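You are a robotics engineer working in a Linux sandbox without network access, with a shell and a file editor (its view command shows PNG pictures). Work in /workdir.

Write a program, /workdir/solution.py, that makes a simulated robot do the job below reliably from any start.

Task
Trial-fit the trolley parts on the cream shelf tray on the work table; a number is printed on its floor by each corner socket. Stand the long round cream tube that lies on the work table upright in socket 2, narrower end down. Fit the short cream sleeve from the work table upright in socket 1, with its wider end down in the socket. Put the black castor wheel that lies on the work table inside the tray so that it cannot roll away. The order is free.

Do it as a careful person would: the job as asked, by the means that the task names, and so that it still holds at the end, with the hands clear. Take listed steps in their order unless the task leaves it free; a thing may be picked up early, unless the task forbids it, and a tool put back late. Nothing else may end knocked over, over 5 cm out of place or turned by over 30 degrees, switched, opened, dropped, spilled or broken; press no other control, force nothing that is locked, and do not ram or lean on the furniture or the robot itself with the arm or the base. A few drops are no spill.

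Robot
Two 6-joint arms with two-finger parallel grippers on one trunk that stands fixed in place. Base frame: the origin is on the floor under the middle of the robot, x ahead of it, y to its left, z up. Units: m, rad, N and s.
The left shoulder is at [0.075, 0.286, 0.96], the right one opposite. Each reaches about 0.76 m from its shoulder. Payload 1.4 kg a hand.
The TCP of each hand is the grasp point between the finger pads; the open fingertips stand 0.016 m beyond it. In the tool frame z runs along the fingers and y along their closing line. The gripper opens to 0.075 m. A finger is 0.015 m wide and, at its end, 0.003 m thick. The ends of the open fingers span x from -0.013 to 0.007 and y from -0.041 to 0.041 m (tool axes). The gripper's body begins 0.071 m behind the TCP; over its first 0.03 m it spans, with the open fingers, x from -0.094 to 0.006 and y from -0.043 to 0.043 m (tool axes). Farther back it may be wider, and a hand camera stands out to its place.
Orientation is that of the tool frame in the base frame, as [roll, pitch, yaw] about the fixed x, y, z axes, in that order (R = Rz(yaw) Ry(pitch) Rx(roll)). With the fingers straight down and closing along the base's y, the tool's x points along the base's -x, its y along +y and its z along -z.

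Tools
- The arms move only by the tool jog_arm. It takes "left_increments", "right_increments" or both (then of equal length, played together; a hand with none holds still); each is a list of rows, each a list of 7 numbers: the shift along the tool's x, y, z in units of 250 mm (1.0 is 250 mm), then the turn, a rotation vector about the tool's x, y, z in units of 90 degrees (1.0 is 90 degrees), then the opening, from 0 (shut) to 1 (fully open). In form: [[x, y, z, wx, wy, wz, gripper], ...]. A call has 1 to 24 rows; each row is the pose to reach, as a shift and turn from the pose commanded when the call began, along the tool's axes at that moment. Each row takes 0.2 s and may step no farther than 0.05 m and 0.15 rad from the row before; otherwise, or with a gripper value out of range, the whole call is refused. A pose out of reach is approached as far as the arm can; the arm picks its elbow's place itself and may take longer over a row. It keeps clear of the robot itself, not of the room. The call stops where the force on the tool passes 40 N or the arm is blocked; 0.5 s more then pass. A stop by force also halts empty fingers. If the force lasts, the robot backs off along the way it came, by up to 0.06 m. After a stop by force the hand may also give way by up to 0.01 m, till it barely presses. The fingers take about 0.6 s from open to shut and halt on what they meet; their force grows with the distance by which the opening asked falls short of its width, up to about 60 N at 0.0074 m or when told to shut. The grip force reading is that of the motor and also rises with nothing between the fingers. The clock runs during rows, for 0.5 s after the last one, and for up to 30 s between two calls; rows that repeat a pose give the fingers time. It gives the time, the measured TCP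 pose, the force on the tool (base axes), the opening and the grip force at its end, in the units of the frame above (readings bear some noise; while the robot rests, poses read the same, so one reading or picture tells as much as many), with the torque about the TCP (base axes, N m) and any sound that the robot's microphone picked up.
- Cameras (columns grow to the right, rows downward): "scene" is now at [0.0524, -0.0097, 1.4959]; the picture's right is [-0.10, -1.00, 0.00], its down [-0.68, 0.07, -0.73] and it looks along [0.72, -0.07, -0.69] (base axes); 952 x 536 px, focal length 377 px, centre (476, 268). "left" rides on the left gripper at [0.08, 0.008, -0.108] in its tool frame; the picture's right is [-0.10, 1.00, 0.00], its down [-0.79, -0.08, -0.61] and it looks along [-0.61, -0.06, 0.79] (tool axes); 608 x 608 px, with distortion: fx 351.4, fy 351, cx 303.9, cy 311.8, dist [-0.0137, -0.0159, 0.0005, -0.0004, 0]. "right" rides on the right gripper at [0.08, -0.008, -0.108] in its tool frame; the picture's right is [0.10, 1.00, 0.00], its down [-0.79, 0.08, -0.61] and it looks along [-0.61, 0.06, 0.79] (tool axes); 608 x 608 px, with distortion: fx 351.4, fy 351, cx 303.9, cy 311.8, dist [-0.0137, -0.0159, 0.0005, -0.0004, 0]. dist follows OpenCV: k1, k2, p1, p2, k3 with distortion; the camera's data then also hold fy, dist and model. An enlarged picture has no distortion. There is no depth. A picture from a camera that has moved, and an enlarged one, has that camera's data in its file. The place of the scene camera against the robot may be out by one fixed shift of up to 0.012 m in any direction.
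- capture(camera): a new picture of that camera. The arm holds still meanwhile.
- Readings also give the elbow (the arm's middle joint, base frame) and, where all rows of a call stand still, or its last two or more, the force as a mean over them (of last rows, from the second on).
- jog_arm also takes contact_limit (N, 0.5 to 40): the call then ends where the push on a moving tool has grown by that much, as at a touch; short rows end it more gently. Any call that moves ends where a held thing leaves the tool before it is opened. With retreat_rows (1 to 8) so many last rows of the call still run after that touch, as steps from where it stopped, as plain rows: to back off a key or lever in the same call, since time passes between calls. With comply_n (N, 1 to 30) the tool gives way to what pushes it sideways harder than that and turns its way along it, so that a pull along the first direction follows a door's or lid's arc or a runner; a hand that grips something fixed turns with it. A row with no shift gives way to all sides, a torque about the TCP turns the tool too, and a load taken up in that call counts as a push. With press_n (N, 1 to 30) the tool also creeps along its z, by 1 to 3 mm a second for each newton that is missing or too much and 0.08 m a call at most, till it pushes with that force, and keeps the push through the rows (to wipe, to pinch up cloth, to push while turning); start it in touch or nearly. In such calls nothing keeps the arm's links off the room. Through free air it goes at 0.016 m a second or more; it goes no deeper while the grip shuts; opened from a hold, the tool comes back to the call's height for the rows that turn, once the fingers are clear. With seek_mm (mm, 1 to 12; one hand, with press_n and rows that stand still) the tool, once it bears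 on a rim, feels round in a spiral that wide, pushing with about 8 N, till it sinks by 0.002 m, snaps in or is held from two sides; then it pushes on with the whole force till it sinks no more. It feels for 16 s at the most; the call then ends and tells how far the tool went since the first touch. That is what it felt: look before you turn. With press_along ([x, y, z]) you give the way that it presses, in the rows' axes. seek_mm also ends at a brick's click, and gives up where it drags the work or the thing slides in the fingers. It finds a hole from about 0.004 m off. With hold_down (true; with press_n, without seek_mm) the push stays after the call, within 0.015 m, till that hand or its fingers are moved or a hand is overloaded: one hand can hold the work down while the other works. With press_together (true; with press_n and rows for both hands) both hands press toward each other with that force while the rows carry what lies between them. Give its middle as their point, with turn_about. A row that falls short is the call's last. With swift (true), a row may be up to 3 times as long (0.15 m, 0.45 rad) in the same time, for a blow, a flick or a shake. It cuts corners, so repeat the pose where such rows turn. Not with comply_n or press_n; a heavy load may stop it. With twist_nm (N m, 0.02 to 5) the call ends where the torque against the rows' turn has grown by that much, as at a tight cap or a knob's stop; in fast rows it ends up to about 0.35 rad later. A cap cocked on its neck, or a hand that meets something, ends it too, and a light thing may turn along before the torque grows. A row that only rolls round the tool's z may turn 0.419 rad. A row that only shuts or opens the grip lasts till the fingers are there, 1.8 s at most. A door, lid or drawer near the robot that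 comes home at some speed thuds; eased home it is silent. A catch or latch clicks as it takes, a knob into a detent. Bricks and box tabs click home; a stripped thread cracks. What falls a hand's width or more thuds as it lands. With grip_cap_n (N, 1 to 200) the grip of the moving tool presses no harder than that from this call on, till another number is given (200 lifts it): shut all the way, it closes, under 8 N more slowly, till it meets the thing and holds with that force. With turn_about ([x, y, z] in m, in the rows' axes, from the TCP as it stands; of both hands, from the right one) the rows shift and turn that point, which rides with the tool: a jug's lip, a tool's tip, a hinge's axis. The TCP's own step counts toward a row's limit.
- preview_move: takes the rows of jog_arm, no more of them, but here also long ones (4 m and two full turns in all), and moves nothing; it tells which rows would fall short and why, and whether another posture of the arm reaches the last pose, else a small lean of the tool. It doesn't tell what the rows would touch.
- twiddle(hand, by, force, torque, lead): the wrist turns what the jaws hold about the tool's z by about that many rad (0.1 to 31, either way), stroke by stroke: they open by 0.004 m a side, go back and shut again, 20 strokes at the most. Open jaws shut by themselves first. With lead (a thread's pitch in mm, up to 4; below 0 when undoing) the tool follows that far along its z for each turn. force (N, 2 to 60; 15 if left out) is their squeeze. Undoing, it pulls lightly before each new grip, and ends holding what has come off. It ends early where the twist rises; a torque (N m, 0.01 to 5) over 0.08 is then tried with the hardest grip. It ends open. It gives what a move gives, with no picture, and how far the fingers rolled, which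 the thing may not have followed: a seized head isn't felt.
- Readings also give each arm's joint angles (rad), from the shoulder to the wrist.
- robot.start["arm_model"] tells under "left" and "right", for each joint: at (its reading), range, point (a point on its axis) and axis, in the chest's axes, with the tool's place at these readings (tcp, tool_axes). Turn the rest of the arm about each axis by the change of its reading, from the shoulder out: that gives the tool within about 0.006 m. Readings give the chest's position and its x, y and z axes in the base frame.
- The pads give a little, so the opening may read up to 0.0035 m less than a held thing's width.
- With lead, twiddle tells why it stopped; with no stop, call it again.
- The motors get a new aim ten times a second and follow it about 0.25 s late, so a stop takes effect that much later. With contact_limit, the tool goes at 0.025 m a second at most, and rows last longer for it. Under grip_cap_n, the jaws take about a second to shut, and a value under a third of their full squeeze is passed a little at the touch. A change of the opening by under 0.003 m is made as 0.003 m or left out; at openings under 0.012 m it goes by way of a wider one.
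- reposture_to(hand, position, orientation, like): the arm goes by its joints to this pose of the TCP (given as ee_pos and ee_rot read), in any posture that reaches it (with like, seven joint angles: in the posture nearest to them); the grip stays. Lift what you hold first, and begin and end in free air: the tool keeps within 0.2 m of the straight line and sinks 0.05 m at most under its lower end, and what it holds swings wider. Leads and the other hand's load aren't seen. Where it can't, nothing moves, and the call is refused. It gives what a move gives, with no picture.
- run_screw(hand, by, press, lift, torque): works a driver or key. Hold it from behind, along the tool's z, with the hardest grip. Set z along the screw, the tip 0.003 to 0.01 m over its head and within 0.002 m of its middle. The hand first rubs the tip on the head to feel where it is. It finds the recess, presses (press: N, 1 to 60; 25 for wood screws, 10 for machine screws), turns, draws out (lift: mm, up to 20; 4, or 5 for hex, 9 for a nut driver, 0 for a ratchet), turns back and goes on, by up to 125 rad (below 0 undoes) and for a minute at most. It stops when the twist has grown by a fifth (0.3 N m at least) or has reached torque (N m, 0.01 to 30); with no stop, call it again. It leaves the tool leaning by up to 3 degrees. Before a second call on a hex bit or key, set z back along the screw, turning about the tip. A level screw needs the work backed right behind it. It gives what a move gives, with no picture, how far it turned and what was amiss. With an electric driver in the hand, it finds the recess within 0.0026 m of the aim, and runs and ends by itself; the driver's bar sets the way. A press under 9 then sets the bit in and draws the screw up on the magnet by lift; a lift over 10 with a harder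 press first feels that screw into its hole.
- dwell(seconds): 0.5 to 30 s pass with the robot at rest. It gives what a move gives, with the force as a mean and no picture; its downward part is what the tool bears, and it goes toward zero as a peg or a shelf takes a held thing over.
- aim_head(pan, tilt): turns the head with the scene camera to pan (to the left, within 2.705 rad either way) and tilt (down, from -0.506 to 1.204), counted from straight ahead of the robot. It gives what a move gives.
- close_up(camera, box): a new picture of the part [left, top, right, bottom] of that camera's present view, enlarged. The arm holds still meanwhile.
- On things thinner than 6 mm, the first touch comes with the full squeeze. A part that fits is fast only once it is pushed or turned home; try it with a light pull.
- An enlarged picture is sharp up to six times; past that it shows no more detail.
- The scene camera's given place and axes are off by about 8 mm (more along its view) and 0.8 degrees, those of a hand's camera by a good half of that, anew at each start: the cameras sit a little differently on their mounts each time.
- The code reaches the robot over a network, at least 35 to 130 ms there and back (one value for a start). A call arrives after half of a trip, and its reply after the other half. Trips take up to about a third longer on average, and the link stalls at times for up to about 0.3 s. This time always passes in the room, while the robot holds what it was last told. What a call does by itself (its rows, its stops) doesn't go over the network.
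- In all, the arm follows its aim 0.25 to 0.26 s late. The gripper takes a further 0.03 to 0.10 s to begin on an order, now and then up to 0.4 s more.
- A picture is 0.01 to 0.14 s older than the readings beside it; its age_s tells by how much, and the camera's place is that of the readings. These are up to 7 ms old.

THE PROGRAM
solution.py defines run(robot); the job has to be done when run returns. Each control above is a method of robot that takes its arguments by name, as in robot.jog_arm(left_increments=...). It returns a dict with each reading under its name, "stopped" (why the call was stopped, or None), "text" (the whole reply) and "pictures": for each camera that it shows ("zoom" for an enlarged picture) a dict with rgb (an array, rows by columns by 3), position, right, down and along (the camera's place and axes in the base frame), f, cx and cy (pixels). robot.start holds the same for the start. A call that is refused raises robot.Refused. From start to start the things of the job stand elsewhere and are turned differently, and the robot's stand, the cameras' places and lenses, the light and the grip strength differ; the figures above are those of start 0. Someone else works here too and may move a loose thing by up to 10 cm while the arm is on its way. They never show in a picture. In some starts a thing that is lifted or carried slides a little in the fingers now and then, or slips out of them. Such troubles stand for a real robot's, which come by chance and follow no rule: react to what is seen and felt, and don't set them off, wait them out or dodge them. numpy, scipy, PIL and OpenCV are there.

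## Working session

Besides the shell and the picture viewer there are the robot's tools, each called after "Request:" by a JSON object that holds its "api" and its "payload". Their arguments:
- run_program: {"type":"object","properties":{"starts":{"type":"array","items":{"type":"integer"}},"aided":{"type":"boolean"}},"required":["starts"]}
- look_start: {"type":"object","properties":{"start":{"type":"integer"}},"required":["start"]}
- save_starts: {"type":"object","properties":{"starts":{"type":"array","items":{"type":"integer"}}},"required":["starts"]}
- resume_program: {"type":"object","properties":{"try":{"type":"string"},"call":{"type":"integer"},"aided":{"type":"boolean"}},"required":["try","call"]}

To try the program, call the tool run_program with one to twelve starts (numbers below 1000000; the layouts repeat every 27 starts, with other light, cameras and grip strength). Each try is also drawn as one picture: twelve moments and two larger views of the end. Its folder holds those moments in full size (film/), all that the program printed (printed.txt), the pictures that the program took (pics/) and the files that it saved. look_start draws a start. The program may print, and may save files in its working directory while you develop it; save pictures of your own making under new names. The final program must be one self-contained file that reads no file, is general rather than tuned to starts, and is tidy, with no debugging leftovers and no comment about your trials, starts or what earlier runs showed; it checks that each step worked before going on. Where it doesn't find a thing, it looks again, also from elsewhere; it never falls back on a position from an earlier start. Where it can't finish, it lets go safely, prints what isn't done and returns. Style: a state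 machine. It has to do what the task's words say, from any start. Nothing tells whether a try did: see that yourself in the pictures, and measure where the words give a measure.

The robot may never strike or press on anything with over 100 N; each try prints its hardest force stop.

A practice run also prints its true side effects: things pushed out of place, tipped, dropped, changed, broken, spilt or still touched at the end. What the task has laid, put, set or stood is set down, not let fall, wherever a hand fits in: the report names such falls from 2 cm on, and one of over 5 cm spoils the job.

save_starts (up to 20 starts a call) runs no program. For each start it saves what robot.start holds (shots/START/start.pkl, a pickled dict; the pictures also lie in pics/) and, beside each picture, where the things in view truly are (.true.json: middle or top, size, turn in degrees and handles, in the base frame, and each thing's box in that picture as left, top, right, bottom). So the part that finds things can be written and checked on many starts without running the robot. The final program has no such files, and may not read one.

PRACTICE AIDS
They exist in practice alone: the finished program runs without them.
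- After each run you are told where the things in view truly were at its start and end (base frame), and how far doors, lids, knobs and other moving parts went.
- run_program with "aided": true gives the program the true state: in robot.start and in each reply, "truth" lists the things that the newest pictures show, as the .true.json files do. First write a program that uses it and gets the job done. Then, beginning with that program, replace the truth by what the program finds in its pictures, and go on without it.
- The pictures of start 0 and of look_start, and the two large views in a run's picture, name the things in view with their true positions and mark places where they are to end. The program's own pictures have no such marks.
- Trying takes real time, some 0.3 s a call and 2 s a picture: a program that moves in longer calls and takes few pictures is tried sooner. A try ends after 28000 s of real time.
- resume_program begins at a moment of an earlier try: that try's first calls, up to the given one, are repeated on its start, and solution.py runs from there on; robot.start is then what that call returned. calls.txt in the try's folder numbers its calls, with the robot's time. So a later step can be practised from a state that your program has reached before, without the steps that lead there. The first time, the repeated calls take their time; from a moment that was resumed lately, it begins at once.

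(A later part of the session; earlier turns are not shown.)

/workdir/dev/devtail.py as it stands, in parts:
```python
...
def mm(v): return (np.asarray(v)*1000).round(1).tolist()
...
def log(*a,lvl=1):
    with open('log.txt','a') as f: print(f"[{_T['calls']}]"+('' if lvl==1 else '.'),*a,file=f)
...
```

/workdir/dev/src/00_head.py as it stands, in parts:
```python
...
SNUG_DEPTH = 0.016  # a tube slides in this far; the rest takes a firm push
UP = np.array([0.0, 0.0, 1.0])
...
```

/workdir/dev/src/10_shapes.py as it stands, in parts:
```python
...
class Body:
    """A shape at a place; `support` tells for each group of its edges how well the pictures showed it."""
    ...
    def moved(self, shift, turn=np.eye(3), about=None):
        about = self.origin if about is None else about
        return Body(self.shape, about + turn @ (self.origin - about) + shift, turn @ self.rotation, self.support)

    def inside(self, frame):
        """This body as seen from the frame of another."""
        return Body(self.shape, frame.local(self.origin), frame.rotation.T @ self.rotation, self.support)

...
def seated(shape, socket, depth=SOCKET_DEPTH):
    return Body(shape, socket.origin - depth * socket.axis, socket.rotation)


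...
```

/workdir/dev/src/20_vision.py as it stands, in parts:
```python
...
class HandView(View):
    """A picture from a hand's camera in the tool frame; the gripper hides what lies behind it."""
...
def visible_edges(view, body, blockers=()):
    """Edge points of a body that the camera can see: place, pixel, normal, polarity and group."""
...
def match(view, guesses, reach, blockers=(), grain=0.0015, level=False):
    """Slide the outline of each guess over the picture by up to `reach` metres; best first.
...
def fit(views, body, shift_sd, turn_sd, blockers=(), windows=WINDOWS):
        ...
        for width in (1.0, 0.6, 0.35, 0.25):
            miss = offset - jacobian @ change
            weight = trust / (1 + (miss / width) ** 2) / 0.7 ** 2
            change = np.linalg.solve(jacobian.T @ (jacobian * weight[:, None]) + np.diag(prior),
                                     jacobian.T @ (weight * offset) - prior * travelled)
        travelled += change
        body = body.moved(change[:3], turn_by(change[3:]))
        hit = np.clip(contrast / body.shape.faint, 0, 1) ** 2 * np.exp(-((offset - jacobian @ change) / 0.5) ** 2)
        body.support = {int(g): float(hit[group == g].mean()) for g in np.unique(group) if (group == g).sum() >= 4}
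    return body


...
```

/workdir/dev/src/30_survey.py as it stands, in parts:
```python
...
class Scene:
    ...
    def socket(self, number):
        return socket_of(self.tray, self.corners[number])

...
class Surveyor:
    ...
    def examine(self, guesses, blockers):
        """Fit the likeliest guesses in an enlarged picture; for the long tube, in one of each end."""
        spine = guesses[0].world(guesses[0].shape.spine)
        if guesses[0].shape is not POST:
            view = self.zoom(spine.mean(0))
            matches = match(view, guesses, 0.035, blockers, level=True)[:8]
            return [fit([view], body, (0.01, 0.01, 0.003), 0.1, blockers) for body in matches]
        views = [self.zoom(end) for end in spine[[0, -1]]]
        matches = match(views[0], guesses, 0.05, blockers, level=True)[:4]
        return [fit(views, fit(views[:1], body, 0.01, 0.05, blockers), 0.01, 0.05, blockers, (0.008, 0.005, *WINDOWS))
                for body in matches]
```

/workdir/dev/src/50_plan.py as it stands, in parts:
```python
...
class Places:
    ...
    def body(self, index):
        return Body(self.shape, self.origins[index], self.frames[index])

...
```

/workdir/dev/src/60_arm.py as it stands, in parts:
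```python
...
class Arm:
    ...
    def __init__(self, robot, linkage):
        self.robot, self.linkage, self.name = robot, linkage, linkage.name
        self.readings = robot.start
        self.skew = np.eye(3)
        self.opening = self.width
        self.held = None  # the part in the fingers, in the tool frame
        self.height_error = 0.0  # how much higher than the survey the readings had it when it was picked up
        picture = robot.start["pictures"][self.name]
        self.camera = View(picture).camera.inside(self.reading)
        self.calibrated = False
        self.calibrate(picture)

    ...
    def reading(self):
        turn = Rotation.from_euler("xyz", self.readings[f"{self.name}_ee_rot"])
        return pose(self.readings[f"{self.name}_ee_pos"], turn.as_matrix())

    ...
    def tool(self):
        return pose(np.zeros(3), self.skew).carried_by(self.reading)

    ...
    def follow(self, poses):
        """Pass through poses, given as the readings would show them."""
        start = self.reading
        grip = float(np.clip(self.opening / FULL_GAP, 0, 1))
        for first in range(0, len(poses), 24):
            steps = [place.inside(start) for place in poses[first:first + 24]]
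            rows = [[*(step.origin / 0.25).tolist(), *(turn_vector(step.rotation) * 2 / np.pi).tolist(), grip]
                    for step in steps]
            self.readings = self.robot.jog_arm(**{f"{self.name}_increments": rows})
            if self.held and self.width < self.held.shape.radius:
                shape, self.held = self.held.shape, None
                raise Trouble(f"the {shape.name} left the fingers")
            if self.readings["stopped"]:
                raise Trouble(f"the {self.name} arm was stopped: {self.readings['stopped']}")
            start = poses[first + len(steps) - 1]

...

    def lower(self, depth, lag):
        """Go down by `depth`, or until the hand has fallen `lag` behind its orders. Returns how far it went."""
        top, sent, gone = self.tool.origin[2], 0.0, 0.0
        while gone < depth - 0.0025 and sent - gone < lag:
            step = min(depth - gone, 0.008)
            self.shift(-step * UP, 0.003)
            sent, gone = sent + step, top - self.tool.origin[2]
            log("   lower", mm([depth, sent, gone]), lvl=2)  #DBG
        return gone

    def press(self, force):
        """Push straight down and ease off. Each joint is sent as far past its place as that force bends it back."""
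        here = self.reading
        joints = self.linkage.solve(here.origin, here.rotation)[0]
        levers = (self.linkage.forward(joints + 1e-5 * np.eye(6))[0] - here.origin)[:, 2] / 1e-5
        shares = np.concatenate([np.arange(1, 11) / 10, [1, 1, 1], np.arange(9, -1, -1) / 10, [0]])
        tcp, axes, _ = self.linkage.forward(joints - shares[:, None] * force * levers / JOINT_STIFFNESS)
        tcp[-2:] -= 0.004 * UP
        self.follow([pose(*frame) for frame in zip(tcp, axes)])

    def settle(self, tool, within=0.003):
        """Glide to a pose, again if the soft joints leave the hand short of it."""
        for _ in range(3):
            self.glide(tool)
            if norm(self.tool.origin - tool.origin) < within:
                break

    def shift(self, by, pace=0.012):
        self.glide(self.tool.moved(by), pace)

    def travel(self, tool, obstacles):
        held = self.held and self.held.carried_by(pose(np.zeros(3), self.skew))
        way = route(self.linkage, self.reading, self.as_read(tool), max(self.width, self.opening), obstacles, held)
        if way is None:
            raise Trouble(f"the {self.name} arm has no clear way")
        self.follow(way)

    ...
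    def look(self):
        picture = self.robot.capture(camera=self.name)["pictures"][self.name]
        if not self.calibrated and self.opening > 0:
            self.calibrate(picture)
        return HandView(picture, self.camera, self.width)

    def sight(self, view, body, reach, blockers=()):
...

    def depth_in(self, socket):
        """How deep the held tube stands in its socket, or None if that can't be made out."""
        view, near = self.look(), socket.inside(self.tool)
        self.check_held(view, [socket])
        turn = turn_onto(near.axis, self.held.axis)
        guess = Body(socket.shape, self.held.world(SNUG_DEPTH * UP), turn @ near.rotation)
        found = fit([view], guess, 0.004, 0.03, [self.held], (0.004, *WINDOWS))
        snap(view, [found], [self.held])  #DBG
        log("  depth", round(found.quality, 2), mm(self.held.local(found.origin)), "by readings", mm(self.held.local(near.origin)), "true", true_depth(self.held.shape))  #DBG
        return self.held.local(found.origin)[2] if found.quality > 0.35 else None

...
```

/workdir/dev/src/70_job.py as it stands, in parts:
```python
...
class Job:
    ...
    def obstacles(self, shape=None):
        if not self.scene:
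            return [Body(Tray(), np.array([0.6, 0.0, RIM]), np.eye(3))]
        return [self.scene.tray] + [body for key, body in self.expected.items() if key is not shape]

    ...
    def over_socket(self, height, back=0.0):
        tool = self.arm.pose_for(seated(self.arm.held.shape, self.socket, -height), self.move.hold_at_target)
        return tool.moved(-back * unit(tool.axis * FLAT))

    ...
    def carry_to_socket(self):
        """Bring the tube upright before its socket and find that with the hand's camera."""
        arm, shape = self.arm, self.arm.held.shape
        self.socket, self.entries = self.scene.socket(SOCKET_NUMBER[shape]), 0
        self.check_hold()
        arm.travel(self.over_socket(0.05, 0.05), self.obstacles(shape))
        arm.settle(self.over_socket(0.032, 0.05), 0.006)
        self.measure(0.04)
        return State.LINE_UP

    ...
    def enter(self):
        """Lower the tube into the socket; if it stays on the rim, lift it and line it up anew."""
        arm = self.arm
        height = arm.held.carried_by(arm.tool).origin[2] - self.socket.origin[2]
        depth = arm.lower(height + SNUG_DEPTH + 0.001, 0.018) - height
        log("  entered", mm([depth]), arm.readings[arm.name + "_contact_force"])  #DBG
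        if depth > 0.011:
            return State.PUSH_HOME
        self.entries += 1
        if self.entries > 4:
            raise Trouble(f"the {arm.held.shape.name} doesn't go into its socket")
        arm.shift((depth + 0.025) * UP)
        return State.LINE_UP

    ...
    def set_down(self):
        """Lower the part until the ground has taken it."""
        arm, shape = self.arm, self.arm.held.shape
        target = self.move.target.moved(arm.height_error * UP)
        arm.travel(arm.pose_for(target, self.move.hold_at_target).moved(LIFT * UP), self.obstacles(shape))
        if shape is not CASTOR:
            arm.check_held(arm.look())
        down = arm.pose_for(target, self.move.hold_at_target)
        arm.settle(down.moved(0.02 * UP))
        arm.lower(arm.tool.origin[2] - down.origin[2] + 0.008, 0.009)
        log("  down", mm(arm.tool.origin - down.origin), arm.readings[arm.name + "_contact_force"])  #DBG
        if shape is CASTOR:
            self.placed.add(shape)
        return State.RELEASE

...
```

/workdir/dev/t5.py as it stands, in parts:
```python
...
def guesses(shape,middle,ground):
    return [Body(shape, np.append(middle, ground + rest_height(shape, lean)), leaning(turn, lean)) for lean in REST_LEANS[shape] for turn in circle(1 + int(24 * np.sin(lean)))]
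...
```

```bash
cd /workdir && grep -v '^\[[0-9]*\]\.' runs/015_start22/log.txt | grep -v '^left_\|^right_' | cut -c1-170 | awk -F'[][]' '$2>=300' | grep -v 'castor wheel \[\|short sleeve \[\|off 0\|sight Round\|== \|tray \[' | head -120
```

```text
[303]    trolley post [472.0, -408.5, 774.8] q 0.83 lean 89.8 head -90.2 err [10.0, 4.5, -3.2] 90  [62.3, -89.9, -30.8]
[303] move long tube right [0.06 0.   1.15 0.   1.  ] [410.3, -148.6, 785.0] True
[315]   held (0.94, [56.6, 0.8, 33.7], [-0.2, -0.1, 0.5]) 0.0341
[315]   hold [0.5, 33.5] [-5.2, 5.2, 45.4]
[315] TROUBLE the long tube doesn't sit right in the fingers
[318]   held (0.95, [56.6, 0.7, 33.6], [0.0, -0.0, -0.1]) 0.0341
[324]   down [-1.2, -1.7, -4.1] [0.3, -0.4, 5.6]
[325]   release long tube ([0.463, -0.413, 0.777], 90)
[327]   released ([0.462, -0.413, 0.778], 90)
[346]    trolley post [470.1, -407.6, 776.8] q 0.75 lean 90.1 head -89.2 err [8.1, 5.4, -1.2] 90  [57.5, -89.0, -27.8]
[346] move long tube right [0.06 0.   1.15 0.   1.  ] [410.3, -148.6, 785.0] True
[359]   held (0.92, [55.9, -0.2, 28.1], [-0.1, -0.2, 0.1]) 0.0341
[359]   hold [1.3, 30.8] [-1.5, 1.6, 42.5]
[359] TROUBLE the long tube doesn't sit right in the fingers
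[362]   held (0.92, [55.8, -0.1, 28.1], [-0.1, -0.2, 0.2]) 0.0341
[367]   down [2.6, -0.5, -0.8] [2.3, -0.9, 5.1]
[368]   release long tube ([0.465, -0.413, 0.777], 90)
[370]   released ([0.478, -0.413, 0.777], 90)
[389]    trolley post [465.1, -407.6, 775.9] q 0.81 lean 90.0 head -89.9 err [9.1, 5.4, -2.1] 90  [54.4, -89.0, -29.1]
[389] move long tube right [0.06 0.   1.15 0.   1.  ] [410.3, -148.6, 785.0] True
[399] TEXT t: 567.2
[399] TROUBLE the long tube left the fingers
[419]    trolley post [459.5, -405.8, 775.0] q 0.82 lean 89.8 head -90.3 err [9.5, 5.2, -3.0] 90  [50.2, -87.2, -30.5]
[419] move long tube right [0.06 0.   1.15 0.   1.  ] [410.3, -148.6, 785.0] True
[434]   held (0.93, [56.4, 0.2, 30.2], [-0.2, -0.2, 0.4]) 0.0337
[434]   hold [0.7, 32.0] [-2.9, 3.0, 43.8]
[434] TROUBLE the long tube doesn't sit right in the fingers
[437]   held (0.93, [56.4, 0.2, 30.3], [-0.0, 0.0, 0.0]) 0.0337
[443]   down [2.8, -1.6, -4.1] [-3.4, 0.9, 6.6]
[444]   release long tube ([0.467, -0.414, 0.777], 90)
[446]   released ([0.468, -0.414, 0.778], 90)
[465]    trolley post [476.3, -408.7, 776.4] q 0.79 lean 90.1 head -89.5 err [8.3, 5.3, -1.6] 90  [64.5, -90.1, -28.4]
[465] move long tube right [0.06 0.   1.15 0.   1.  ] [410.3, -148.6, 785.0] True
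[483]   held (0.92, [56.3, 0.2, 29.6], [-0.1, 2.0, 0.3]) 0.0337
[483]   hold [-4.4, 26.7] [-4.5, 4.6, 43.3]
[483] TROUBLE the long tube doesn't sit right in the fingers
[486]   held (0.92, [56.4, 0.2, 29.6], [0.0, 0.5, -0.1]) 0.0337
[492]   down [3.9, -4.3, -3.0] [-4.1, 1.7, 7.2]
[493]   release long tube ([0.466, -0.418, 0.777], 90)
[495]   released ([0.461, -0.418, 0.778], 90)
[514]    trolley post [469.6, -412.7, 775.9] q 0.79 lean 90.0 head -90.2 err [8.6, 5.3, -2.1] 90  [60.0, -94.0, -29.1]
[514] move long tube right [0.06 0.   1.15 0.   1.  ] [410.3, -148.6, 785.0] True
[531]   held (0.93, [55.6, -0.4, 29.2], [0.1, -0.5, -0.1]) 0.0339
[531]   hold [1.4, 31.0] [-2.2, 2.5, 42.7]
[531] TROUBLE the long tube doesn't sit right in the fingers
[534]   held (0.92, [55.6, -0.4, 29.2], [-0.0, -0.0, 0.0]) 0.0339
[540]   down [2.9, -1.3, -2.0] [-0.9, 0.5, 6.6]
[541]   release long tube ([0.465, -0.414, 0.777], 90)
[543]   released ([0.459, -0.414, 0.778], 90)
[562]    trolley post [468.8, -409.3, 775.3] q 0.8 lean 89.9 head -90.7 err [9.8, 4.7, -2.7] 90  [60.6, -90.7, -30.1]
[562] move long tube right [0.06 0.   1.15 0.   1.  ] [410.3, -148.6, 785.0] True
[580]   held (0.93, [54.6, -0.0, 33.0], [-0.0, -0.3, 0.1]) 0.0337
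[580]   hold [0.6, 31.6] [-5.3, 5.4, 43.4]
[580] TROUBLE the long tube doesn't sit right in the fingers
[583]   held (0.94, [54.6, -0.0, 33.0], [-0.0, -0.0, 0.0]) 0.0337
[590]   down [0.2, -0.4, -4.3] [-4.7, 0.3, 8.1]
[591]   release long tube ([0.464, -0.414, 0.777], 90)
[593]   released ([0.452, -0.414, 0.778], 90)
[612]    trolley post [460.5, -408.0, 776.9] q 0.76 lean 90.1 head -89.5 err [8.5, 6.0, -1.1] 90  [48.7, -89.4, -27.7]
[612] move long tube right [0.06 0.   1.15 0.   1.  ] [410.3, -148.6, 785.0] True
[619] TROUBLE the long tube isn't where it was seen
[641]    trolley post [381.0, -457.7, 776.9] q 0.92 lean 90.5 head -139.4 err [8.0, 5.3, -0.1] 90  [99.8, -198.5, -26.6]
[641] move long tube right [ 0.15  0.   -1.57  0.2   0.  ] [495.0, -315.0, 777.5] False
[657]   held (0.91, [-150.4, 0.4, 3.6], [-0.0, -0.0, -0.1]) 0.0339
[659]   held (0.93, [-150.4, 0.4, 4.5], [0.0, 0.2, 0.0]) 0.0339
[664]   down [0.8, -2.6, -0.6] [-4.2, 0.4, 5.5]
[665]   release long tube ([0.447, -0.488, 0.777], 90)
[667]   released ([0.447, -0.489, 0.777], 90)
[686]    trolley post [455.1, -481.9, 777.6] q 0.87 lean 90.2 head -104.7 err [8.1, 7.1, 0.6] 90  [88.0, -168.9, -26.7]
[686] move long tube right [0.06 0.   1.15 0.   1.  ] [410.3, -148.6, 785.0] True
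[698]   held (0.94, [56.4, -0.2, 27.0], [0.1, -0.9, -0.3]) 0.0339
[698]   hold [1.7, 30.7] [-0.5, 0.7, 42.5]
[698] TROUBLE the long tube doesn't sit right in the fingers
[701]   held (0.92, [56.4, -0.1, 27.0], [0.0, 0.2, -0.0]) 0.0339
[707]   down [1.0, 0.0, 0.5] [-3.7, 1.3, 6.3]
[708]   release long tube ([0.455, -0.475, 0.777], 90)
[710]   released ([0.454, -0.475, 0.778], 90)
[729]    trolley post [461.1, -467.7, 778.6] q 0.86 lean 90.3 head -105.1 err [7.1, 7.3, 0.6] 90  [95.2, -155.0, -25.4]
[729] move long tube right [0.06 0.   1.15 0.   1.  ] [410.3, -148.6, 785.0] True
[741]   held (0.92, [55.1, -0.0, 29.5], [-0.1, -0.4, 0.1]) 0.0341
[741]   hold [0.9, 30.6] [-2.7, 2.9, 42.4]
[741] TROUBLE the long tube doesn't sit right in the fingers
[744]   held (0.94, [55.1, 0.0, 29.6], [-0.0, -0.2, 0.0]) 0.0341
[750]   down [0.0, -0.8, 2.3] [-3.9, 1.7, 5.6]
[751]   release long tube ([0.454, -0.44, 0.777], 90)
[753]   released ([0.467, -0.444, 0.777], 90)
[772]    trolley post [453.9, -431.9, 777.2] q 0.88 lean 90.1 head -105.1 err [7.9, 6.1, -0.8] 90  [87.8, -119.1, -27.5]
[772] move long tube right [0.06 0.   1.15 0.   1.  ] [410.3, -148.6, 785.0] True
[784]   held (0.93, [56.3, 0.3, 32.3], [-0.2, -0.3, 0.5]) 0.0337
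[784]   hold [1.0, 32.8] [-4.2, 4.3, 44.6]
[784] TROUBLE the long tube doesn't sit right in the fingers
[787]   held (0.93, [56.3, 0.3, 32.3], [-0.0, -0.1, 0.0]) 0.0337
[792]   down [1.2, -1.3, -0.7] [-0.8, 1.0, 7.9]
[793]   release long tube ([0.456, -0.441, 0.777], 90)
[795]   released ([0.445, -0.439, 0.778], 90)
[814]    trolley post [452.3, -431.7, 778.6] q 0.85 lean 90.4 head -104.1 err [7.3, 7.3, 0.6] 90  [83.5, -118.3, -25.3]
[814] move long tube right [0.06 0.   1.15 0.   1.  ] [410.3, -148.6, 785.0] True
[827] TEXT t: 1126.5
[827] TROUBLE the long tube left the fingers
[847]    trolley post [445.2, -425.9, 778.3] q 0.85 lean 90.3 head -104.7 err [7.2, 7.1, 0.3] 90  [78.1, -112.9, -25.8]
[847] move long tube right [0.06 0.   1.15 0.   1.  ] [410.3, -148.6, 785.0] True
[859]   held (0.92, [57.1, 0.5, 25.6], [-0.2, -0.4, 0.5]) 0.0341
[859]   hold [0.7, 30.7] [0.3, 0.0, 42.6]
[859] TROUBLE the long tube doesn't sit right in the fingers
[862]   held (0.92, [57.0, 0.5, 25.7], [-0.0, -0.2, 0.0]) 0.0341
[868]   down [0.4, -2.0, 0.6] [-4.0, 1.4, 6.5]
[869]   release long tube ([0.456, -0.442, 0.777], 90)
[871]   released ([0.46, -0.443, 0.778], 90)
[890]    trolley post [445.7, -430.6, 777.7] q 0.86 lean 90.2 head -104.1 err [7.7, 6.4, -0.3] 90  [76.9, -117.1, -26.7]
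```

View /workdir/runs/015_start22/film.png

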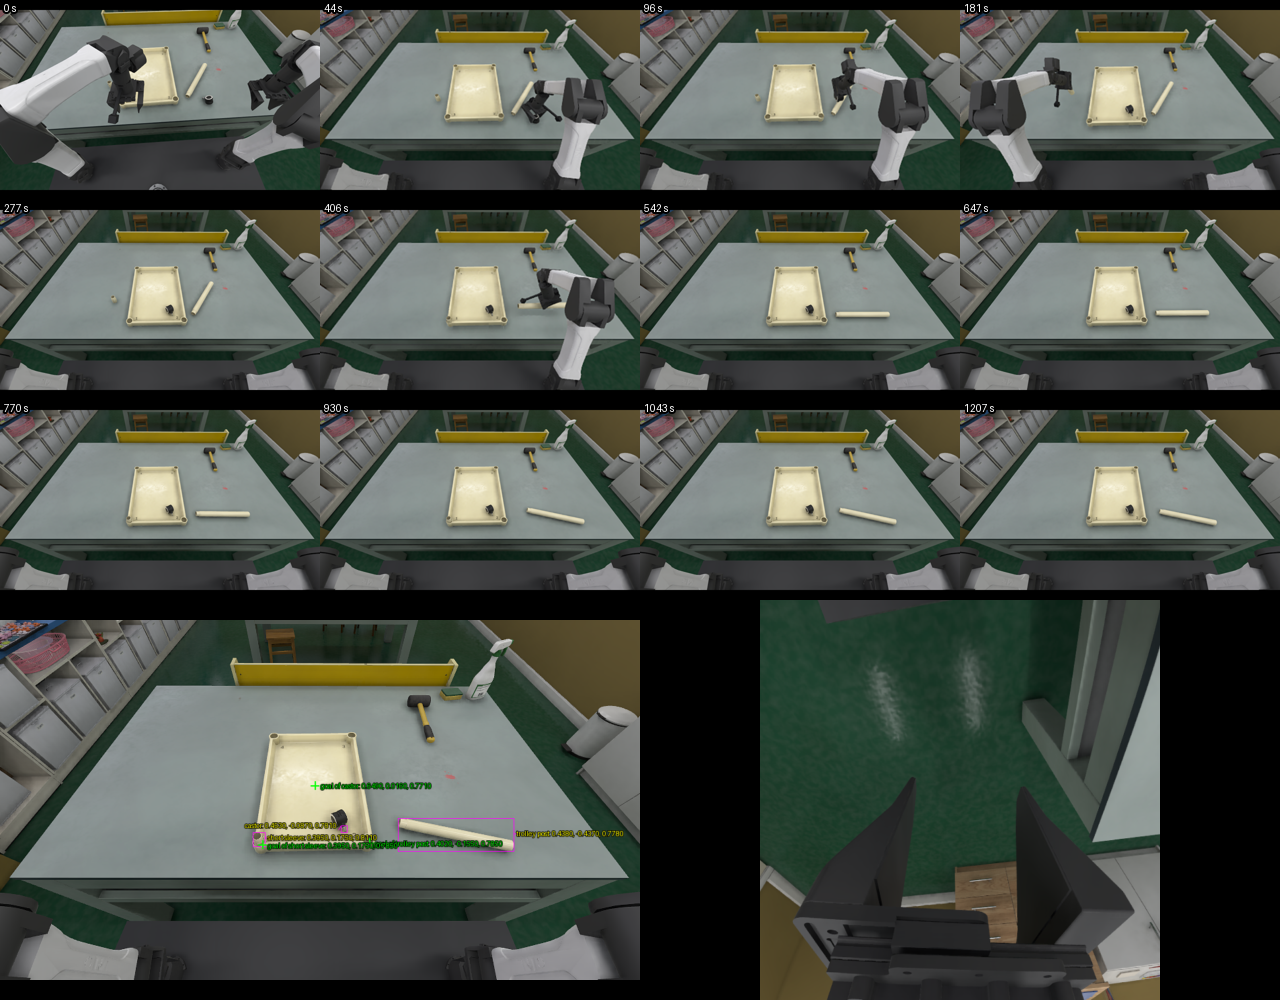

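```bash
cd /workdir && awk -F'[][]' '$2>=62 && $2<=78' runs/015_start22/log.txt | cut -c1-200; sed -n 62,80p runs/015_start22/calls.txt | cut -c1-200; ls runs/015_start22/pics | head -60 | tr '\n' ' '
```

```text
[63] == SET_DOWN
[69].    lower [40.3, 8.0, 26.3]
[70].    lower [40.3, 16.0, 26.8]
[71].    lower [40.3, 24.0, 26.8]
[72].    lower [40.3, 32.0, 26.5]
[73].    lower [40.3, 40.0, 26.7]
[73]   down [11.6, 7.1, 5.6] [1.4, 0.6, 11.9]
[73] == RELEASE
[74]   release castor wheel ([0.537, -0.042, 0.797], [0.47, -0.88, 0.0])
[76]   released ([0.515, -0.054, 0.797], [0.47, -0.88, 0.0])
[77] == SURVEY
62 88.7 s jog_arm
63 90.9 s jog_arm
64 96.3 s jog_arm
65 101.0 s jog_arm
66 103.0 s jog_arm
67 104.2 s jog_arm
68 105.4 s jog_arm
69 106.8 s jog_arm
70 108.1 s jog_arm
71 109.5 s jog_arm
72 110.9 s jog_arm
73 112.3 s jog_arm
74 112.4 s capture
75 113.3 s jog_arm
76 113.4 s capture
77 115.6 s jog_arm
78 121.0 s jog_arm
79 126.4 s jog_arm
80 130.2 s jog_arm
000_left.json 000_left.png 000_right.json 000_right.png 000_scene.json 000_scene.png 010_scene.json 010_scene.png 011_zoom.json 011_zoom.png 012_zoom.json 012_zoom.png 013_zoom.json 013_zoom.png 014_zoom.json 014_zoom.png 015_zoom.json 015_zoom.png 016_zoom.json 016_zoom.png 017_zoom.json 017_zoom.png 018_zoom.json 018_zoom.png 019_zoom.json 019_zoom.png 020_zoom.json 020_zoom.png 021_zoom.json 021_zoom.png 022_zoom.json 022_zoom.png 029_right.json 029_right.png 032_right.json 032_right.png 036_right.json 036_right.png 048_scene.json 048_scene.png 049_zoom.json 049_zoom.png 050_zoom.json 050_zoom.png 051_zoom.json 051_zoom.png 052_zoom.json 052_zoom.png 053_zoom.json 053_zoom.png 054_zoom.json 054_zoom.png 055_zoom.json 055_zoom.png 056_zoom.json 056_zoom.png 057_zoom.json 057_zoom.png 058_zoom.json 058_zoom.png 
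```

```bash
cd /workdir/dev && python - <<'E'
import re
def sub(f,a,b,n=1):
    s=open(f).read(); assert s.count(a)>=1,(f,a); open(f,'w').write(s.replace(a,b) if n==0 else s.replace(a,b,n))
sub('src/10_shapes.py','return Body(shape, socket.origin - depth * socket.axis, socket.rotation)','return Body(shape, socket.origin - depth * UP, np.eye(3))')
sub('src/20_vision.py',"""        body.support = {int(g): float(hit[group == g].mean()) for g in np.unique(group) if (group == g).sum() >= 4}
""","""        hit *= min(len(hit) / 60, 1)
        body.support = {int(g): float(hit[group == g].mean()) for g in np.unique(group) if (group == g).sum() >= 4}
""")
sub('src/30_survey.py',"""            matches = match(view, guesses, 0.035, blockers, level=True)[:8]
""","""            matches = match(view, guesses, 0.035, blockers, level=True)[:8] + guesses[:1]
""")
sub('src/30_survey.py',"""        matches = match(views[0], guesses, 0.05, blockers, level=True)[:4]
""","""        matches = match(views[0], guesses, 0.05, blockers, level=True)[:4] + guesses[:1]
""")
sub('src/60_arm.py',"""            if self.held and self.width <""","""            log("   jog", len(rows), mm(poses[first + len(steps) - 1].origin - start.origin), "miss", mm(self.reading.origin - poses[first + len(steps) - 1].origin), self.readings[self.name + "_contact_force"], lvl=2)  #DBG
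            if self.held and self.width <""")
s=open('src/60_arm.py').read()
a=s.index('    def lower('); b=s.index('    def press(')
s=s[:a]+'''    def lower(self, depth, most_lag):
        """Go down by `depth`, or until the hand lags too far behind its orders. Returns how far it went and the lag."""
        top, gone, lag = self.tool.origin[2], 0.0, 0.0
        while gone < depth - 0.0025 and lag < most_lag:
            step, before = min(depth - gone, 0.008), gone
            self.shift(-step * UP, 0.003)
            gone = top - self.tool.origin[2]
            lag = max(lag + step - (gone - before), 0)
            log("   lower", mm([depth, gone, lag]), lvl=2)  #DBG
        return gone, lag

'''+s[b:]
s=s.replace('''    def depth_in(self''','''    def share_in_view(self, body, tool):
        """How much of a thing's outline the camera would see from a tool pose, even if it lay a little elsewhere."""
        view, near = self.last_view, body.inside(tool)
        shifts = 0.012 * np.vstack([np.eye(3), -np.eye(3)])
        return np.mean([len(visible_edges(view, near.moved(shift), [self.held])[0]) for shift in shifts])

    def depth_in(self''')
s=s.replace('''        return HandView(picture, self.camera, self.width)
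''','''        self.last_view = HandView(picture, self.camera, self.width)
        return self.last_view
''')
s=s.replace('''        self.calibrated = False
''','''        self.calibrated, self.last_view = False, None
''')
open('src/60_arm.py','w').write(s)
sub('src/70_job.py',"""        arm.travel(self.over_socket(0.05, 0.05), self.obstacles(shape))
        arm.settle(self.over_socket(0.032, 0.05), 0.006)
""","""        spots = [self.over_socket(height, back) for height in (0.032, 0.042) for back in (0, 0.025, 0.05)]
        log("  spots", [round(arm.share_in_view(self.socket, tool)) for tool in spots])  #DBG
        spot = max(spots, key=lambda tool: arm.share_in_view(self.socket, tool))
        arm.travel(spot.moved(0.018 * UP), self.obstacles(shape))
        arm.settle(spot, 0.006)
""")
sub('src/70_job.py',"depth = arm.lower(height + SNUG_DEPTH + 0.001, 0.018) - height","depth = arm.lower(height + SNUG_DEPTH + 0.001, 0.018)[0] - height")
sub('src/70_job.py',"""        arm.lower(arm.tool.origin[2] - down.origin[2] + 0.008, 0.009)
""","""        _, lag = arm.lower(arm.tool.origin[2] - down.origin[2] + 0.008, 0.009)
        arm.shift(lag * UP)
""")
E
./build.sh
```

```text
1669 ../solution.py
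```

Request:
{"api": "run_program", "payload": {"starts": [22,2], "aided": true}}

```text
start 22: the program ran to its end; ended at 332 s after 205 calls; force stops 0; side effects: none; picture: runs/016_start22/film.png
truly, at the start (base frame, m): trolley post middle [0.602, -0.321, 0.777], turned -124.0 degrees; shelf tray socket number 2 top [0.432, -0.139, 0.785], turned -89.0 degrees; castor middle [0.446, -0.335, 0.768], turned 140.0 degrees; shelf tray top [0.678, 0.032, 0.771], turned -89.0 degrees; short sleeve middle [0.587, 0.291, 0.787], turned 45.0 degrees; shelf tray socket number 1 top [0.424, 0.191, 0.785], turned -89.0 degrees; castor wheel middle [0.423, -0.352, 0.799], turned to 57.9 degrees (shut 0.0, open 360.0); castor wheel middle [0.413, -0.359, 0.778], turned to 58.6 degrees (shut 0.0, open 360.0); castor swivel middle [0.424, -0.35, 0.784], turned to -8.3 degrees (shut 0.0, open 360.0)
truly, at the end (base frame, m): trolley post middle [0.434, -0.138, 0.955], turned -25.0 degrees; shelf tray socket number 2 top [0.434, -0.138, 0.785], turned -89.0 degrees; castor middle [0.576, -0.017, 0.792], turned 145.0 degrees; shelf tray top [0.68, 0.033, 0.771], turned -89.0 degrees; short sleeve middle [0.426, 0.192, 0.812], turned 51.0 degrees; shelf tray socket number 1 top [0.426, 0.192, 0.785], turned -89.0 degrees
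truly, parts that move: castor wheel turns from 0 (shut) to 360 (open) degrees: 57.9 at the start, 57.9 to 58.6 on the way, 58.6 at the end; castor swivel turns from 0 (shut) to 360 (open) degrees: -8.3 at the start, -8.3 to -7.9 on the way, -7.9 at the end; castor wheel turns from 0 (shut) to 360 (open) degrees: 58 at the start, 58 to 59.1 on the way, 59.1 at the end; castor wheel turns from 0 (shut) to 360 (open) degrees: 58 at the start, 58 to 58.3 on the way, 58.3 at the end; castor wheel turns from 0 (shut) to 360 (open) degrees: 58 at the start, 58 to 58.3 on the way, 58.3 at the end; castor wheel turns from 0 (shut) to 360 (open) degrees: 58 at the start, 58 to 58.3 on the way, 58.3 at the end; castor wheel turns from 0 (shut) to 360 (open) degrees: 58 at the start, 58 to 58.3 on the way, 58.3 at the end; castor wheel turns from 0 (shut) to 360 (open) degrees: 58 at the start, 58 to 58.3 on the way, 58.3 at the end
All three parts are in place.

start 2: the program ran to its end; ended at 578 s after 359 calls; force stops 0; side effects: tray middle tipped; picture: runs/016_start2/film.png
truly, at the start (base frame, m): trolley post middle [0.452, -0.371, 0.777], turned -124.0 degrees; shelf tray socket number 2 top [0.82, -0.206, 0.785], turned -6.0 degrees; castor middle [0.296, -0.385, 0.768], turned 140.0 degrees; shelf tray top [0.68, 0.059, 0.771], turned -6.0 degrees; short sleeve middle [0.427, 0.275, 0.787], turned -103.0 degrees; shelf tray socket number 1 top [0.492, -0.174, 0.785], turned -6.0 degrees; castor wheel middle [0.273, -0.402, 0.799], turned to 57.9 degrees (shut 0.0, open 360.0); castor swivel middle [0.274, -0.4, 0.784], turned to -8.3 degrees (shut 0.0, open 360.0); castor wheel middle [0.263, -0.409, 0.778], turned to 58.6 degrees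 (shut 0.0, open 360.0)
truly, at the end (base frame, m): trolley post middle [0.316, -0.387, 0.781], turned -167.0 degrees; shelf tray top [0.518, -0.151, 0.946], turned 52.0 degrees; short sleeve middle [0.284, -0.247, 1.111], turned 13.0 degrees; shelf tray socket number 1 top [0.278, -0.221, 1.111], turned 52.0 degrees
truly, parts that move: castor wheel turns from 0 (shut) to 360 (open) degrees: 57.9 at the start, 57.9 to 58.6 on the way, 57.9 at the end; castor swivel turns from 0 (shut) to 360 (open) degrees: -8.3 at the start, -10.5 to -8.3 on the way, -10.4 at the end; castor wheel turns from 0 (shut) to 360 (open) degrees: 58.1 at the start, 57.9 to 58.1 on the way, 57.9 at the end; castor wheel turns from 0 (shut) to 360 (open) degrees: 58 at the start, 57.9 to 58 on the way, 57.9 at the end; castor wheel turns from 0 (shut) to 360 (open) degrees: 58 at the start, 57.9 to 58 on the way, 57.9 at the end; castor wheel turns from 0 (shut) to 360 (open) degrees: 58 at the start, 57.9 to 58 on the way, 57.9 at the end; castor wheel turns from 0 (shut) to 360 (open) degrees: 58 at the start, 57.9 to 58 on the way, 57.9 at the end; castor wheel turns from 0 (shut) to 360 (open) degrees: 58 at the start, 57.9 to 58 on the way, 57.9 at the end
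enter: the short sleeve doesn't go into its socket
push_home: the right arm was stopped: stopped in row 14 (right hand): the arm was blocked; the commanded pose is now the measured one
Not done: long tube.
```

```bash
cd /workdir && grep -v '^left_\|^right_' runs/016_start2/log.txt | grep -v '\]\.    cand' | cut -c1-170 | awk -F'[][]' '$2>=50 && $2<=300' | grep -v '\.    jog' | grep -v 'castor wheel \[' | head -190
```

```text
[55] tray [677.6, 52.1, 805.0] -6.0 0.85 {1: 0, 2: 1, 3: 2, 4: 3} pulled [0.0, 0.0, 0.0] true [0.68, 0.059, 0.771]
[55]    short sleeve [426.5, 270.3, 787.1] q 0.72 lean 0.3 head 37.0 err [-0.5, -4.7, 0.1] 0  [-61.0, 449.5, -44.9]
[55]    trolley post [375.3, -336.8, 775.3] q 0.81 lean 90.0 head -28.6 err [-4.7, -4.8, -2.7] 90  [-589.4, -41.5, -29.7]
[55] == CHOOSE
[55] move short sleeve left [0.05 0.01 0.79 0.   1.  ] [487.3, -179.3, 785.0] True
[55] == PICK
[59]   sight Round (0.74, [-1.6, 4.6, -0.2], [0.4, 1.7, -0.4])
[59]   off 0.08 [-4.0, 3.9, -1.5] [0.9, 1.5, -0.7]
[63]   sight Round (0.74, [1.6, 0.3, 1.5], [-0.1, -0.0, 0.1])
[63]   off 0.035 [2.2, 1.0, 0.7] [-0.1, -0.2, -0.1]
[66]   sight Round (0.73, [0.7, -2.9, 1.2], [0.1, -0.8, -0.1])
[66]   off 0 [2.6, -2.0, 0.6] [-0.2, -0.7, -0.0]
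[69]   sight Round (0.7, [0.4, -0.5, -0.1], [-0.1, -0.2, 0.1])
[69]   off 0 [2.7, 0.6, -1.1] [-0.2, 0.2, 0.4]
[71]   sight Round (0.77, [1.1, 0.2, -2.0], [0.2, 0.2, -0.2])
[71]   off 0 [1.7, 1.6, -1.9] [0.0, 0.3, 0.0]
[75]   sight Round (0.75, [-2.0, 0.6, 2.0], [0.0, -0.3, -0.0])
[75]   off 0 [-2.4, 0.3, 2.0] [0.1, -0.3, -0.1]
[77]   sight Round (0.76, [-0.3, 1.1, 0.6], [0.0, 0.0, -0.0])
[77]   off 0 [-2.5, 0.5, 2.2] [0.2, -0.3, -0.1]
[80]   sight Round (0.76, [1.7, -0.3, -1.5], [-0.1, 0.7, 0.1])
[80]   off 0 [3.6, 0.5, -0.8] [-0.3, 1.0, 0.2]
[82]   sight Round (0.77, [-0.1, 0.2, -0.3], [-0.1, -0.3, 0.1])
[82]   off 0 [1.4, -0.6, -0.7] [-0.2, 0.2, 0.1]
[85]   held (0.78, [34.1, 0.4, 41.1], [0.3, 0.4, -0.3]) 0.0248
[85] == CARRY_TO_SOCKET
[85]   hold [33.9, 21.9] [-4.3, 3.5, 33.1]
[85]   spots [158, 142, 98, 160, 153, 132]
[90]   held (0.85, [34.2, 0.4, 40.8], [-0.1, -0.1, 0.1]) 0.0248
[90]   sight Tray (0.9, [-5.0, 1.8, -3.1], [1.2, -1.3, -1.2])
[90]   miss [-4.4, 0.8, 31.0] [2.8, 0.0, -0.0] skew [-1.5, 0.4, 1.5] [-6.3, 7.3, -1.7]
[90] == LINE_UP
[92]   held (0.81, [34.0, 0.4, 41.0], [0.0, -0.0, -0.0]) 0.0248
[92]   sight Tray (0.84, [-0.3, 3.1, -0.3], [0.0, 0.1, -0.0])
[92]   miss [-2.7, -4.6, 11.7] [0.0, -0.2, 0.0] skew [-1.6, 0.3, 1.5] [5.1, -6.8, 0.8]
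[94]   held (0.8, [34.1, 0.4, 40.9], [-0.1, -0.0, 0.1]) 0.0248
[94]   sight Tray (0.77, [-0.1, 0.0, -0.0], [-0.2, 0.5, 0.2])
[94]   miss [-2.1, 0.5, 4.4] [-0.2, -0.1, 0.0] skew [-1.3, -0.1, 1.3] [3.9, -5.7, 0.2]
[96]   held (0.82, [33.9, 0.4, 41.2], [-0.0, -0.1, 0.0]) 0.0248
[96]   sight Tray (0.87, [-0.1, -0.3, 0.7], [0.1, -0.6, -0.1])
[96]   miss [1.4, -1.1, 15.3] [-0.2, -0.4, 0.0] skew [-1.5, 0.4, 1.4] [2.7, -2.4, 0.9]
[98]   held (0.81, [34.1, 0.4, 40.9], [0.0, 0.1, -0.0]) 0.0248
[98]   sight Tray (0.85, [0.1, -0.0, -0.5], [-0.0, 0.4, 0.0])
[98]   miss [-0.3, 0.7, 6.6] [-0.2, -0.3, 0.0] skew [-1.5, 0.0, 1.4] [2.7, -3.6, 0.4]
[98]   hold [33.1, 22.1] [-3.9, 3.4, 33.0]
[98] == ENTER
[99].    lower [23.6, 2.9, 5.1]
[100].    lower [23.6, 6.0, 10.0]
[101].    lower [23.6, 7.6, 16.4]
[102].    lower [23.6, 8.1, 23.9]
[102]   entered [1.5] [2.2, -3.9, 4.3]
[103] == LINE_UP
[105]   held (0.83, [34.8, 0.4, 40.2], [-0.0, 0.9, 0.0]) 0.0248
[105]   sight Tray (0.89, [-1.3, -0.1, 2.0], [0.0, -0.3, -0.0])
[105]   miss [-1.4, 2.4, 22.3] [1.0, 0.7, -0.0] skew [-1.5, 0.3, 1.5] [0.1, -0.2, 1.2]
[107]   held (0.84, [34.9, 0.5, 40.1], [-0.1, 0.2, 0.1]) 0.0248
[107]   sight Tray (0.83, [-0.0, -0.2, 0.4], [0.1, 0.0, -0.1])
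[107]   miss [-0.3, 0.4, 6.7] [0.3, 0.3, -0.0] skew [-1.6, 0.3, 1.5] [-1.6, 1.7, 0.5]
[107]   hold [37.3, 22.1] [-3.8, 3.4, 32.9]
[107] == ENTER
[108].    lower [23.7, 6.5, 1.5]
[109].    lower [23.7, 6.7, 9.3]
[110].    lower [23.7, 7.4, 16.6]
[111].    lower [23.7, 7.6, 24.4]
[111]   entered [0.9] [0.9, -1.4, 4.5]
[112] == LINE_UP
[114]   held (0.79, [35.2, 0.5, 39.7], [-0.1, 0.7, 0.1]) 0.0248
[114]   sight Tray (0.65, [-0.6, 0.6, 0.0], [-0.7, -3.7, 0.7])
[114]   miss [-3.6, 3.7, 2.1] [3.5, 4.7, -0.0] skew [-0.9, 4.0, 0.7] [3.0, -4.2, 0.1]
[116]   held (0.8, [35.3, 0.5, 39.6], [-0.0, 0.1, 0.0]) 0.0248
[116]   sight Tray (0.83, [-1.0, -3.1, 1.0], [0.8, 3.5, -0.9])
[116]   miss [2.7, 3.2, 13.3] [-1.8, -3.4, 0.0] skew [-1.6, 0.5, 1.7] [2.9, -2.3, 0.2]
[118]   held (0.79, [35.3, 0.5, 39.6], [0.1, -0.1, -0.1]) 0.0248
[118]   sight Tray (0.85, [0.5, -0.4, -0.1], [0.0, -0.0, -0.0])
[118]   miss [1.0, 0.2, 12.9] [-2.1, -3.6, 0.0] skew [-1.7, 0.5, 1.7] [2.1, -1.9, 1.2]
[120]   held (0.85, [35.4, 0.5, 39.5], [-0.0, 0.1, 0.0]) 0.0248
[120]   sight Tray (0.88, [0.2, 1.9, -0.2], [-0.1, 0.2, 0.2])
[120]   miss [0.5, -3.5, 18.6] [-0.6, -0.8, 0.0] skew [-1.5, 0.3, 1.6] [-0.1, 0.1, 2.4]
[122]   held (0.82, [35.5, 0.5, 39.4], [0.0, 0.1, -0.0]) 0.0248
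[122]   sight Tray (0.84, [-0.2, 0.8, 0.4], [-0.0, 0.1, 0.0])
[122]   miss [-2.8, -0.6, 4.4] [-0.5, -0.6, 0.0] skew [-1.5, 0.2, 1.6] [0.6, -1.9, 2.0]
[124]   held (0.84, [35.6, 0.6, 39.3], [-0.1, -0.0, 0.1]) 0.0248
[124]   sight Tray (0.82, [0.1, 0.0, -0.5], [0.0, 0.2, -0.1])
[124]   miss [-1.5, -0.1, 8.3] [-0.4, -0.7, 0.0] skew [-1.6, -0.0, 1.6] [1.6, -1.1, 0.9]
[126]   held (0.81, [35.6, 0.6, 39.2], [-0.0, 0.0, 0.0]) 0.0248
[126]   sight Tray (0.86, [-0.0, -0.1, 0.5], [-0.0, -0.3, 0.0])
[126]   miss [-0.4, 0.5, 9.8] [-0.3, -0.5, 0.0] skew [-1.5, 0.3, 1.6] [-1.4, -0.4, 0.9]
[126]   hold [40.8, 22.1] [-3.6, 3.3, 32.8]
[126] == ENTER
[127].    lower [26.8, 5.7, 2.3]
[128].    lower [26.8, 9.8, 6.2]
[129].    lower [26.8, 10.2, 13.8]
[130].    lower [26.8, 10.8, 21.2]
[130]   entered [1.0] [1.1, -1.8, 4.5]
[131] == LINE_UP
[133]   held (0.79, [36.0, 0.5, 38.7], [0.1, 0.6, -0.1]) 0.0248
[133]   sight Tray (0.83, [-1.7, 0.7, 0.8], [-0.1, 0.1, 0.1])
[133]   miss [-2.6, 3.4, 14.3] [0.8, 1.0, -0.0] skew [-1.4, 0.2, 1.5] [1.3, -3.3, 0.3]
[135]   held (0.82, [35.9, 0.5, 38.8], [-0.0, -0.2, 0.0]) 0.0248
[135]   sight Tray (0.82, [0.1, -1.3, 0.5], [0.0, 0.2, -0.0])
[135]   miss [-0.4, 1.5, 6.1] [-0.2, -0.0, 0.0] skew [-1.4, 0.0, 1.5] [-1.6, 2.8, -0.2]
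[137]   held (0.8, [35.9, 0.5, 38.8], [0.0, 0.1, -0.1]) 0.0248
[137]   sight Tray (0.89, [-0.0, -0.7, -0.1], [0.1, -0.3, -0.1])
[137]   miss [2.4, -1.3, 14.8] [-0.4, -0.3, 0.0] skew [-1.6, 0.3, 1.6] [0.0, -0.3, 1.5]
[139]   held (0.76, [36.2, 0.6, 38.6], [-0.1, 0.2, 0.1]) 0.0248
[139]   sight Tray (0.78, [-0.5, -0.0, 0.1], [-0.1, 1.5, 0.1])
[139]   miss [-2.2, 3.2, 0.1] [-0.7, -0.7, 0.0] skew [-1.5, -1.2, 1.6] [0.9, -0.5, 0.5]
[141]   held (0.85, [35.9, 0.5, 38.8], [0.0, -0.2, -0.0]) 0.0248
[141]   sight Tray (0.89, [0.3, -1.0, 0.2], [0.0, -1.5, -0.0])
[141]   miss [3.6, -2.3, 19.6] [-0.6, -0.4, 0.0] skew [-1.5, 0.3, 1.6] [0.7, -1.0, 1.0]
[143]   held (0.75, [36.4, 0.6, 38.2], [-0.0, 0.2, 0.0]) 0.0248
[143]   sight Tray (0.8, [-0.4, -0.4, -0.1], [0.1, -0.2, -0.1])
[143]   miss [-1.5, 2.6, 0.3] [0.4, 0.4, -0.0] skew [-1.6, 0.5, 1.6] [5.5, -5.4, 0.0]
[145]   held (0.78, [36.1, 0.6, 38.5], [-0.0, -0.1, 0.0]) 0.0248
[145]   sight Tray (0.85, [0.1, -0.0, 0.3], [0.0, 0.2, -0.0])
[145]   miss [0.6, -0.2, 13.4] [0.1, 0.0, -0.0] skew [-1.6, 0.3, 1.6] [2.6, -1.2, 0.4]
[145]   hold [42.6, 21.9] [-3.4, 3.0, 32.6]
[145] == ENTER
[146].    lower [30.4, 4.5, 3.5]
[147].    lower [30.4, 10.7, 5.3]
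[148].    lower [30.4, 14.0, 10.0]
[149].    lower [30.4, 14.3, 17.7]
[150].    lower [30.4, 14.6, 25.4]
[150]   entered [1.2] [5.3, -4.8, 2.6]
[151] == LINE_UP
[153]   held (0.83, [36.6, 0.6, 37.9], [0.0, 0.9, -0.0]) 0.0248
[153]   sight Tray (0.79, [-1.3, 1.1, 1.2], [-0.2, 0.1, 0.2])
[153]   miss [-4.9, 3.8, 8.9] [1.4, 1.7, -0.0] skew [-1.4, 0.2, 1.5] [3.3, -3.3, 1.3]
[155]   held (0.79, [36.6, 0.6, 37.9], [0.0, -0.1, -0.0]) 0.0248
[155]   sight Tray (0.85, [0.1, 0.6, 0.2], [0.1, -0.1, -0.1])
[155]   miss [-1.1, 0.5, 5.6] [0.1, 0.2, -0.0] skew [-1.5, 0.2, 1.6] [3.0, -4.6, 0.5]
[157]   held (0.81, [36.4, 0.5, 38.2], [0.1, -0.1, -0.1]) 0.0248
[157]   sight Tray (0.86, [-0.1, 0.1, -0.6], [0.0, -0.0, -0.0])
[157]   miss [0.5, -1.2, 13.3] [-0.3, 0.1, 0.0] skew [-1.6, 0.3, 1.6] [2.7, -2.9, -0.3]
[159]   held (0.85, [36.6, 0.5, 37.9], [-0.0, -0.0, 0.0]) 0.0248
[159]   sight Tray (0.85, [-0.2, -0.0, 0.7], [-0.0, -0.2, 0.0])
[159]   miss [-0.5, -0.2, 8.7] [-0.2, 0.3, 0.0] skew [-1.5, 0.5, 1.6] [0.5, -0.4, 0.1]
[159]   hold [44.9, 21.6] [-3.4, 2.8, 32.5]
[159] == ENTER
[160].    lower [25.7, 5.9, 2.1]
[161].    lower [25.7, 7.9, 8.1]
[162].    lower [25.7, 9.5, 14.5]
[163].    lower [25.7, 9.8, 22.2]
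[163]   entered [1.1] [-1.6, 0.7, 3.4]
[163] TROUBLE the short sleeve doesn't go into its socket
[163] == RECOVER
[164] == SET_DOWN
[168]   held (0.82, [35.4, 0.3, 39.5], [0.1, 0.5, -0.1]) 0.0248
[171].    lower [27.4, 8.9, 0.0]
[172].    lower [27.4, 14.9, 2.0]
[173].    lower [27.4, 21.7, 3.2]
[174].    lower [27.4, 22.1, 8.5]
[175].    lower [27.4, 22.6, 13.3]
[176]   down [2.6, -1.6, -2.8] [0.6, -0.7, -2.9]
[176] == RELEASE
[177]   release short sleeve ([0.427, 0.277, 0.787], 1)
[179]   released ([0.428, 0.277, 0.787], 0)
[180] == SURVEY
[193] tray [680.3, 49.0, 805.0] -5.1 0.86 {1: 0, 2: 1, 3: 2, 4: 3} pulled [2.7, -3.1, 0.0] true [0.683, 0.056, 0.771]
[193]    short sleeve [427.5, 272.1, 786.9] q 0.74 lean 0.3 head 19.7 err [-0.5, -4.9, -0.1] 0  [-66.3, 457.3, -45.1]
[193]    trolley post [375.3, -336.7, 775.4] q 0.81 lean 90.0 head -28.7 err [-4.7, -4.7, -2.6] 90  [-596.2, -40.5, -29.6]
[193] == CHOOSE
[193] move short sleeve left [0.05 0.01 0.79 0.   1.  ] [493.6, -185.3, 785.0] True
[193] == PICK
[197]   sight Round (0.78, [-0.1, 8.5, -0.3], [-1.0, 3.2, 1.0])
[197]   off 0.08 [-5.7, 2.0, 0.6] [-0.6, 2.3, 1.1]
[200]   sight Round (0.73, [2.1, 0.3, 1.0], [-0.3, -0.7, 0.3])
[200]   off 0.035 [4.3, 0.4, 0.1] [-0.5, -0.7, 0.1]
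[202]   sight Round (0.74, [1.4, -0.9, -0.2], [0.1, -0.9, -0.1])
[202]   off 0 [2.1, -1.2, -0.8] [-0.2, -1.0, 0.1]
[205]   held (0.75, [34.0, 0.3, 41.6], [0.0, 0.6, -0.0]) 0.0248
[205] == CARRY_TO_SOCKET
[205]   hold [20.9, 22.6] [-3.7, 3.4, 33.5]
[205]   spots [158, 141, 97, 162, 154, 131]
[211]   held (0.84, [33.2, 0.3, 42.3], [0.1, -2.1, -0.1]) 0.0248
[211]   sight Tray (0.9, [-4.5, 2.3, -4.0], [1.2, -1.1, -1.2])
[211]   miss [-1.5, -6.0, 40.9] [0.2, -1.8, 0.0] skew [-1.5, 0.0, 1.6] [-1.3, 2.0, -0.5]
[211] == LINE_UP
[213]   held (0.8, [33.0, 0.3, 42.0], [0.0, -0.7, -0.0]) 0.0248
[213]   sight Tray (0.89, [-1.0, 2.6, -0.0], [-0.2, 0.1, 0.2])
[213]   miss [-7.6, 0.3, 3.1] [0.2, 0.4, -0.0] skew [-1.3, -0.1, 1.4] [2.2, -0.7, -1.4]
[215]   held (0.84, [33.1, 0.3, 42.1], [0.0, 0.3, -0.0]) 0.0248
[215]   sight Tray (0.88, [2.9, -0.6, 0.4], [0.1, -0.1, -0.1])
[215]   miss [3.6, -5.5, 35.2] [-1.3, -0.8, 0.0] skew [-1.4, -0.0, 1.5] [-3.3, 3.0, 1.0]
[217]   held (0.78, [33.4, 0.4, 41.7], [-0.1, 1.0, 0.1]) 0.0248
[217]   sight Tray (0.75, [-2.8, 0.1, 0.6], [-0.3, 0.2, 0.3])
[217]   miss [-3.6, 3.3, 0.6] [-0.4, 0.5, 0.0] skew [-1.1, -0.2, 1.2] [5.1, -6.9, 1.3]
[219]   held (0.83, [33.2, 0.3, 41.8], [0.1, -0.4, -0.1]) 0.0248
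[219]   sight Tray (0.87, [0.1, -0.1, -0.3], [0.3, -0.2, -0.2])
[219]   miss [-0.8, 1.2, 11.7] [-0.1, 0.3, 0.0] skew [-1.3, 0.0, 1.5] [2.8, -4.7, 1.9]
```

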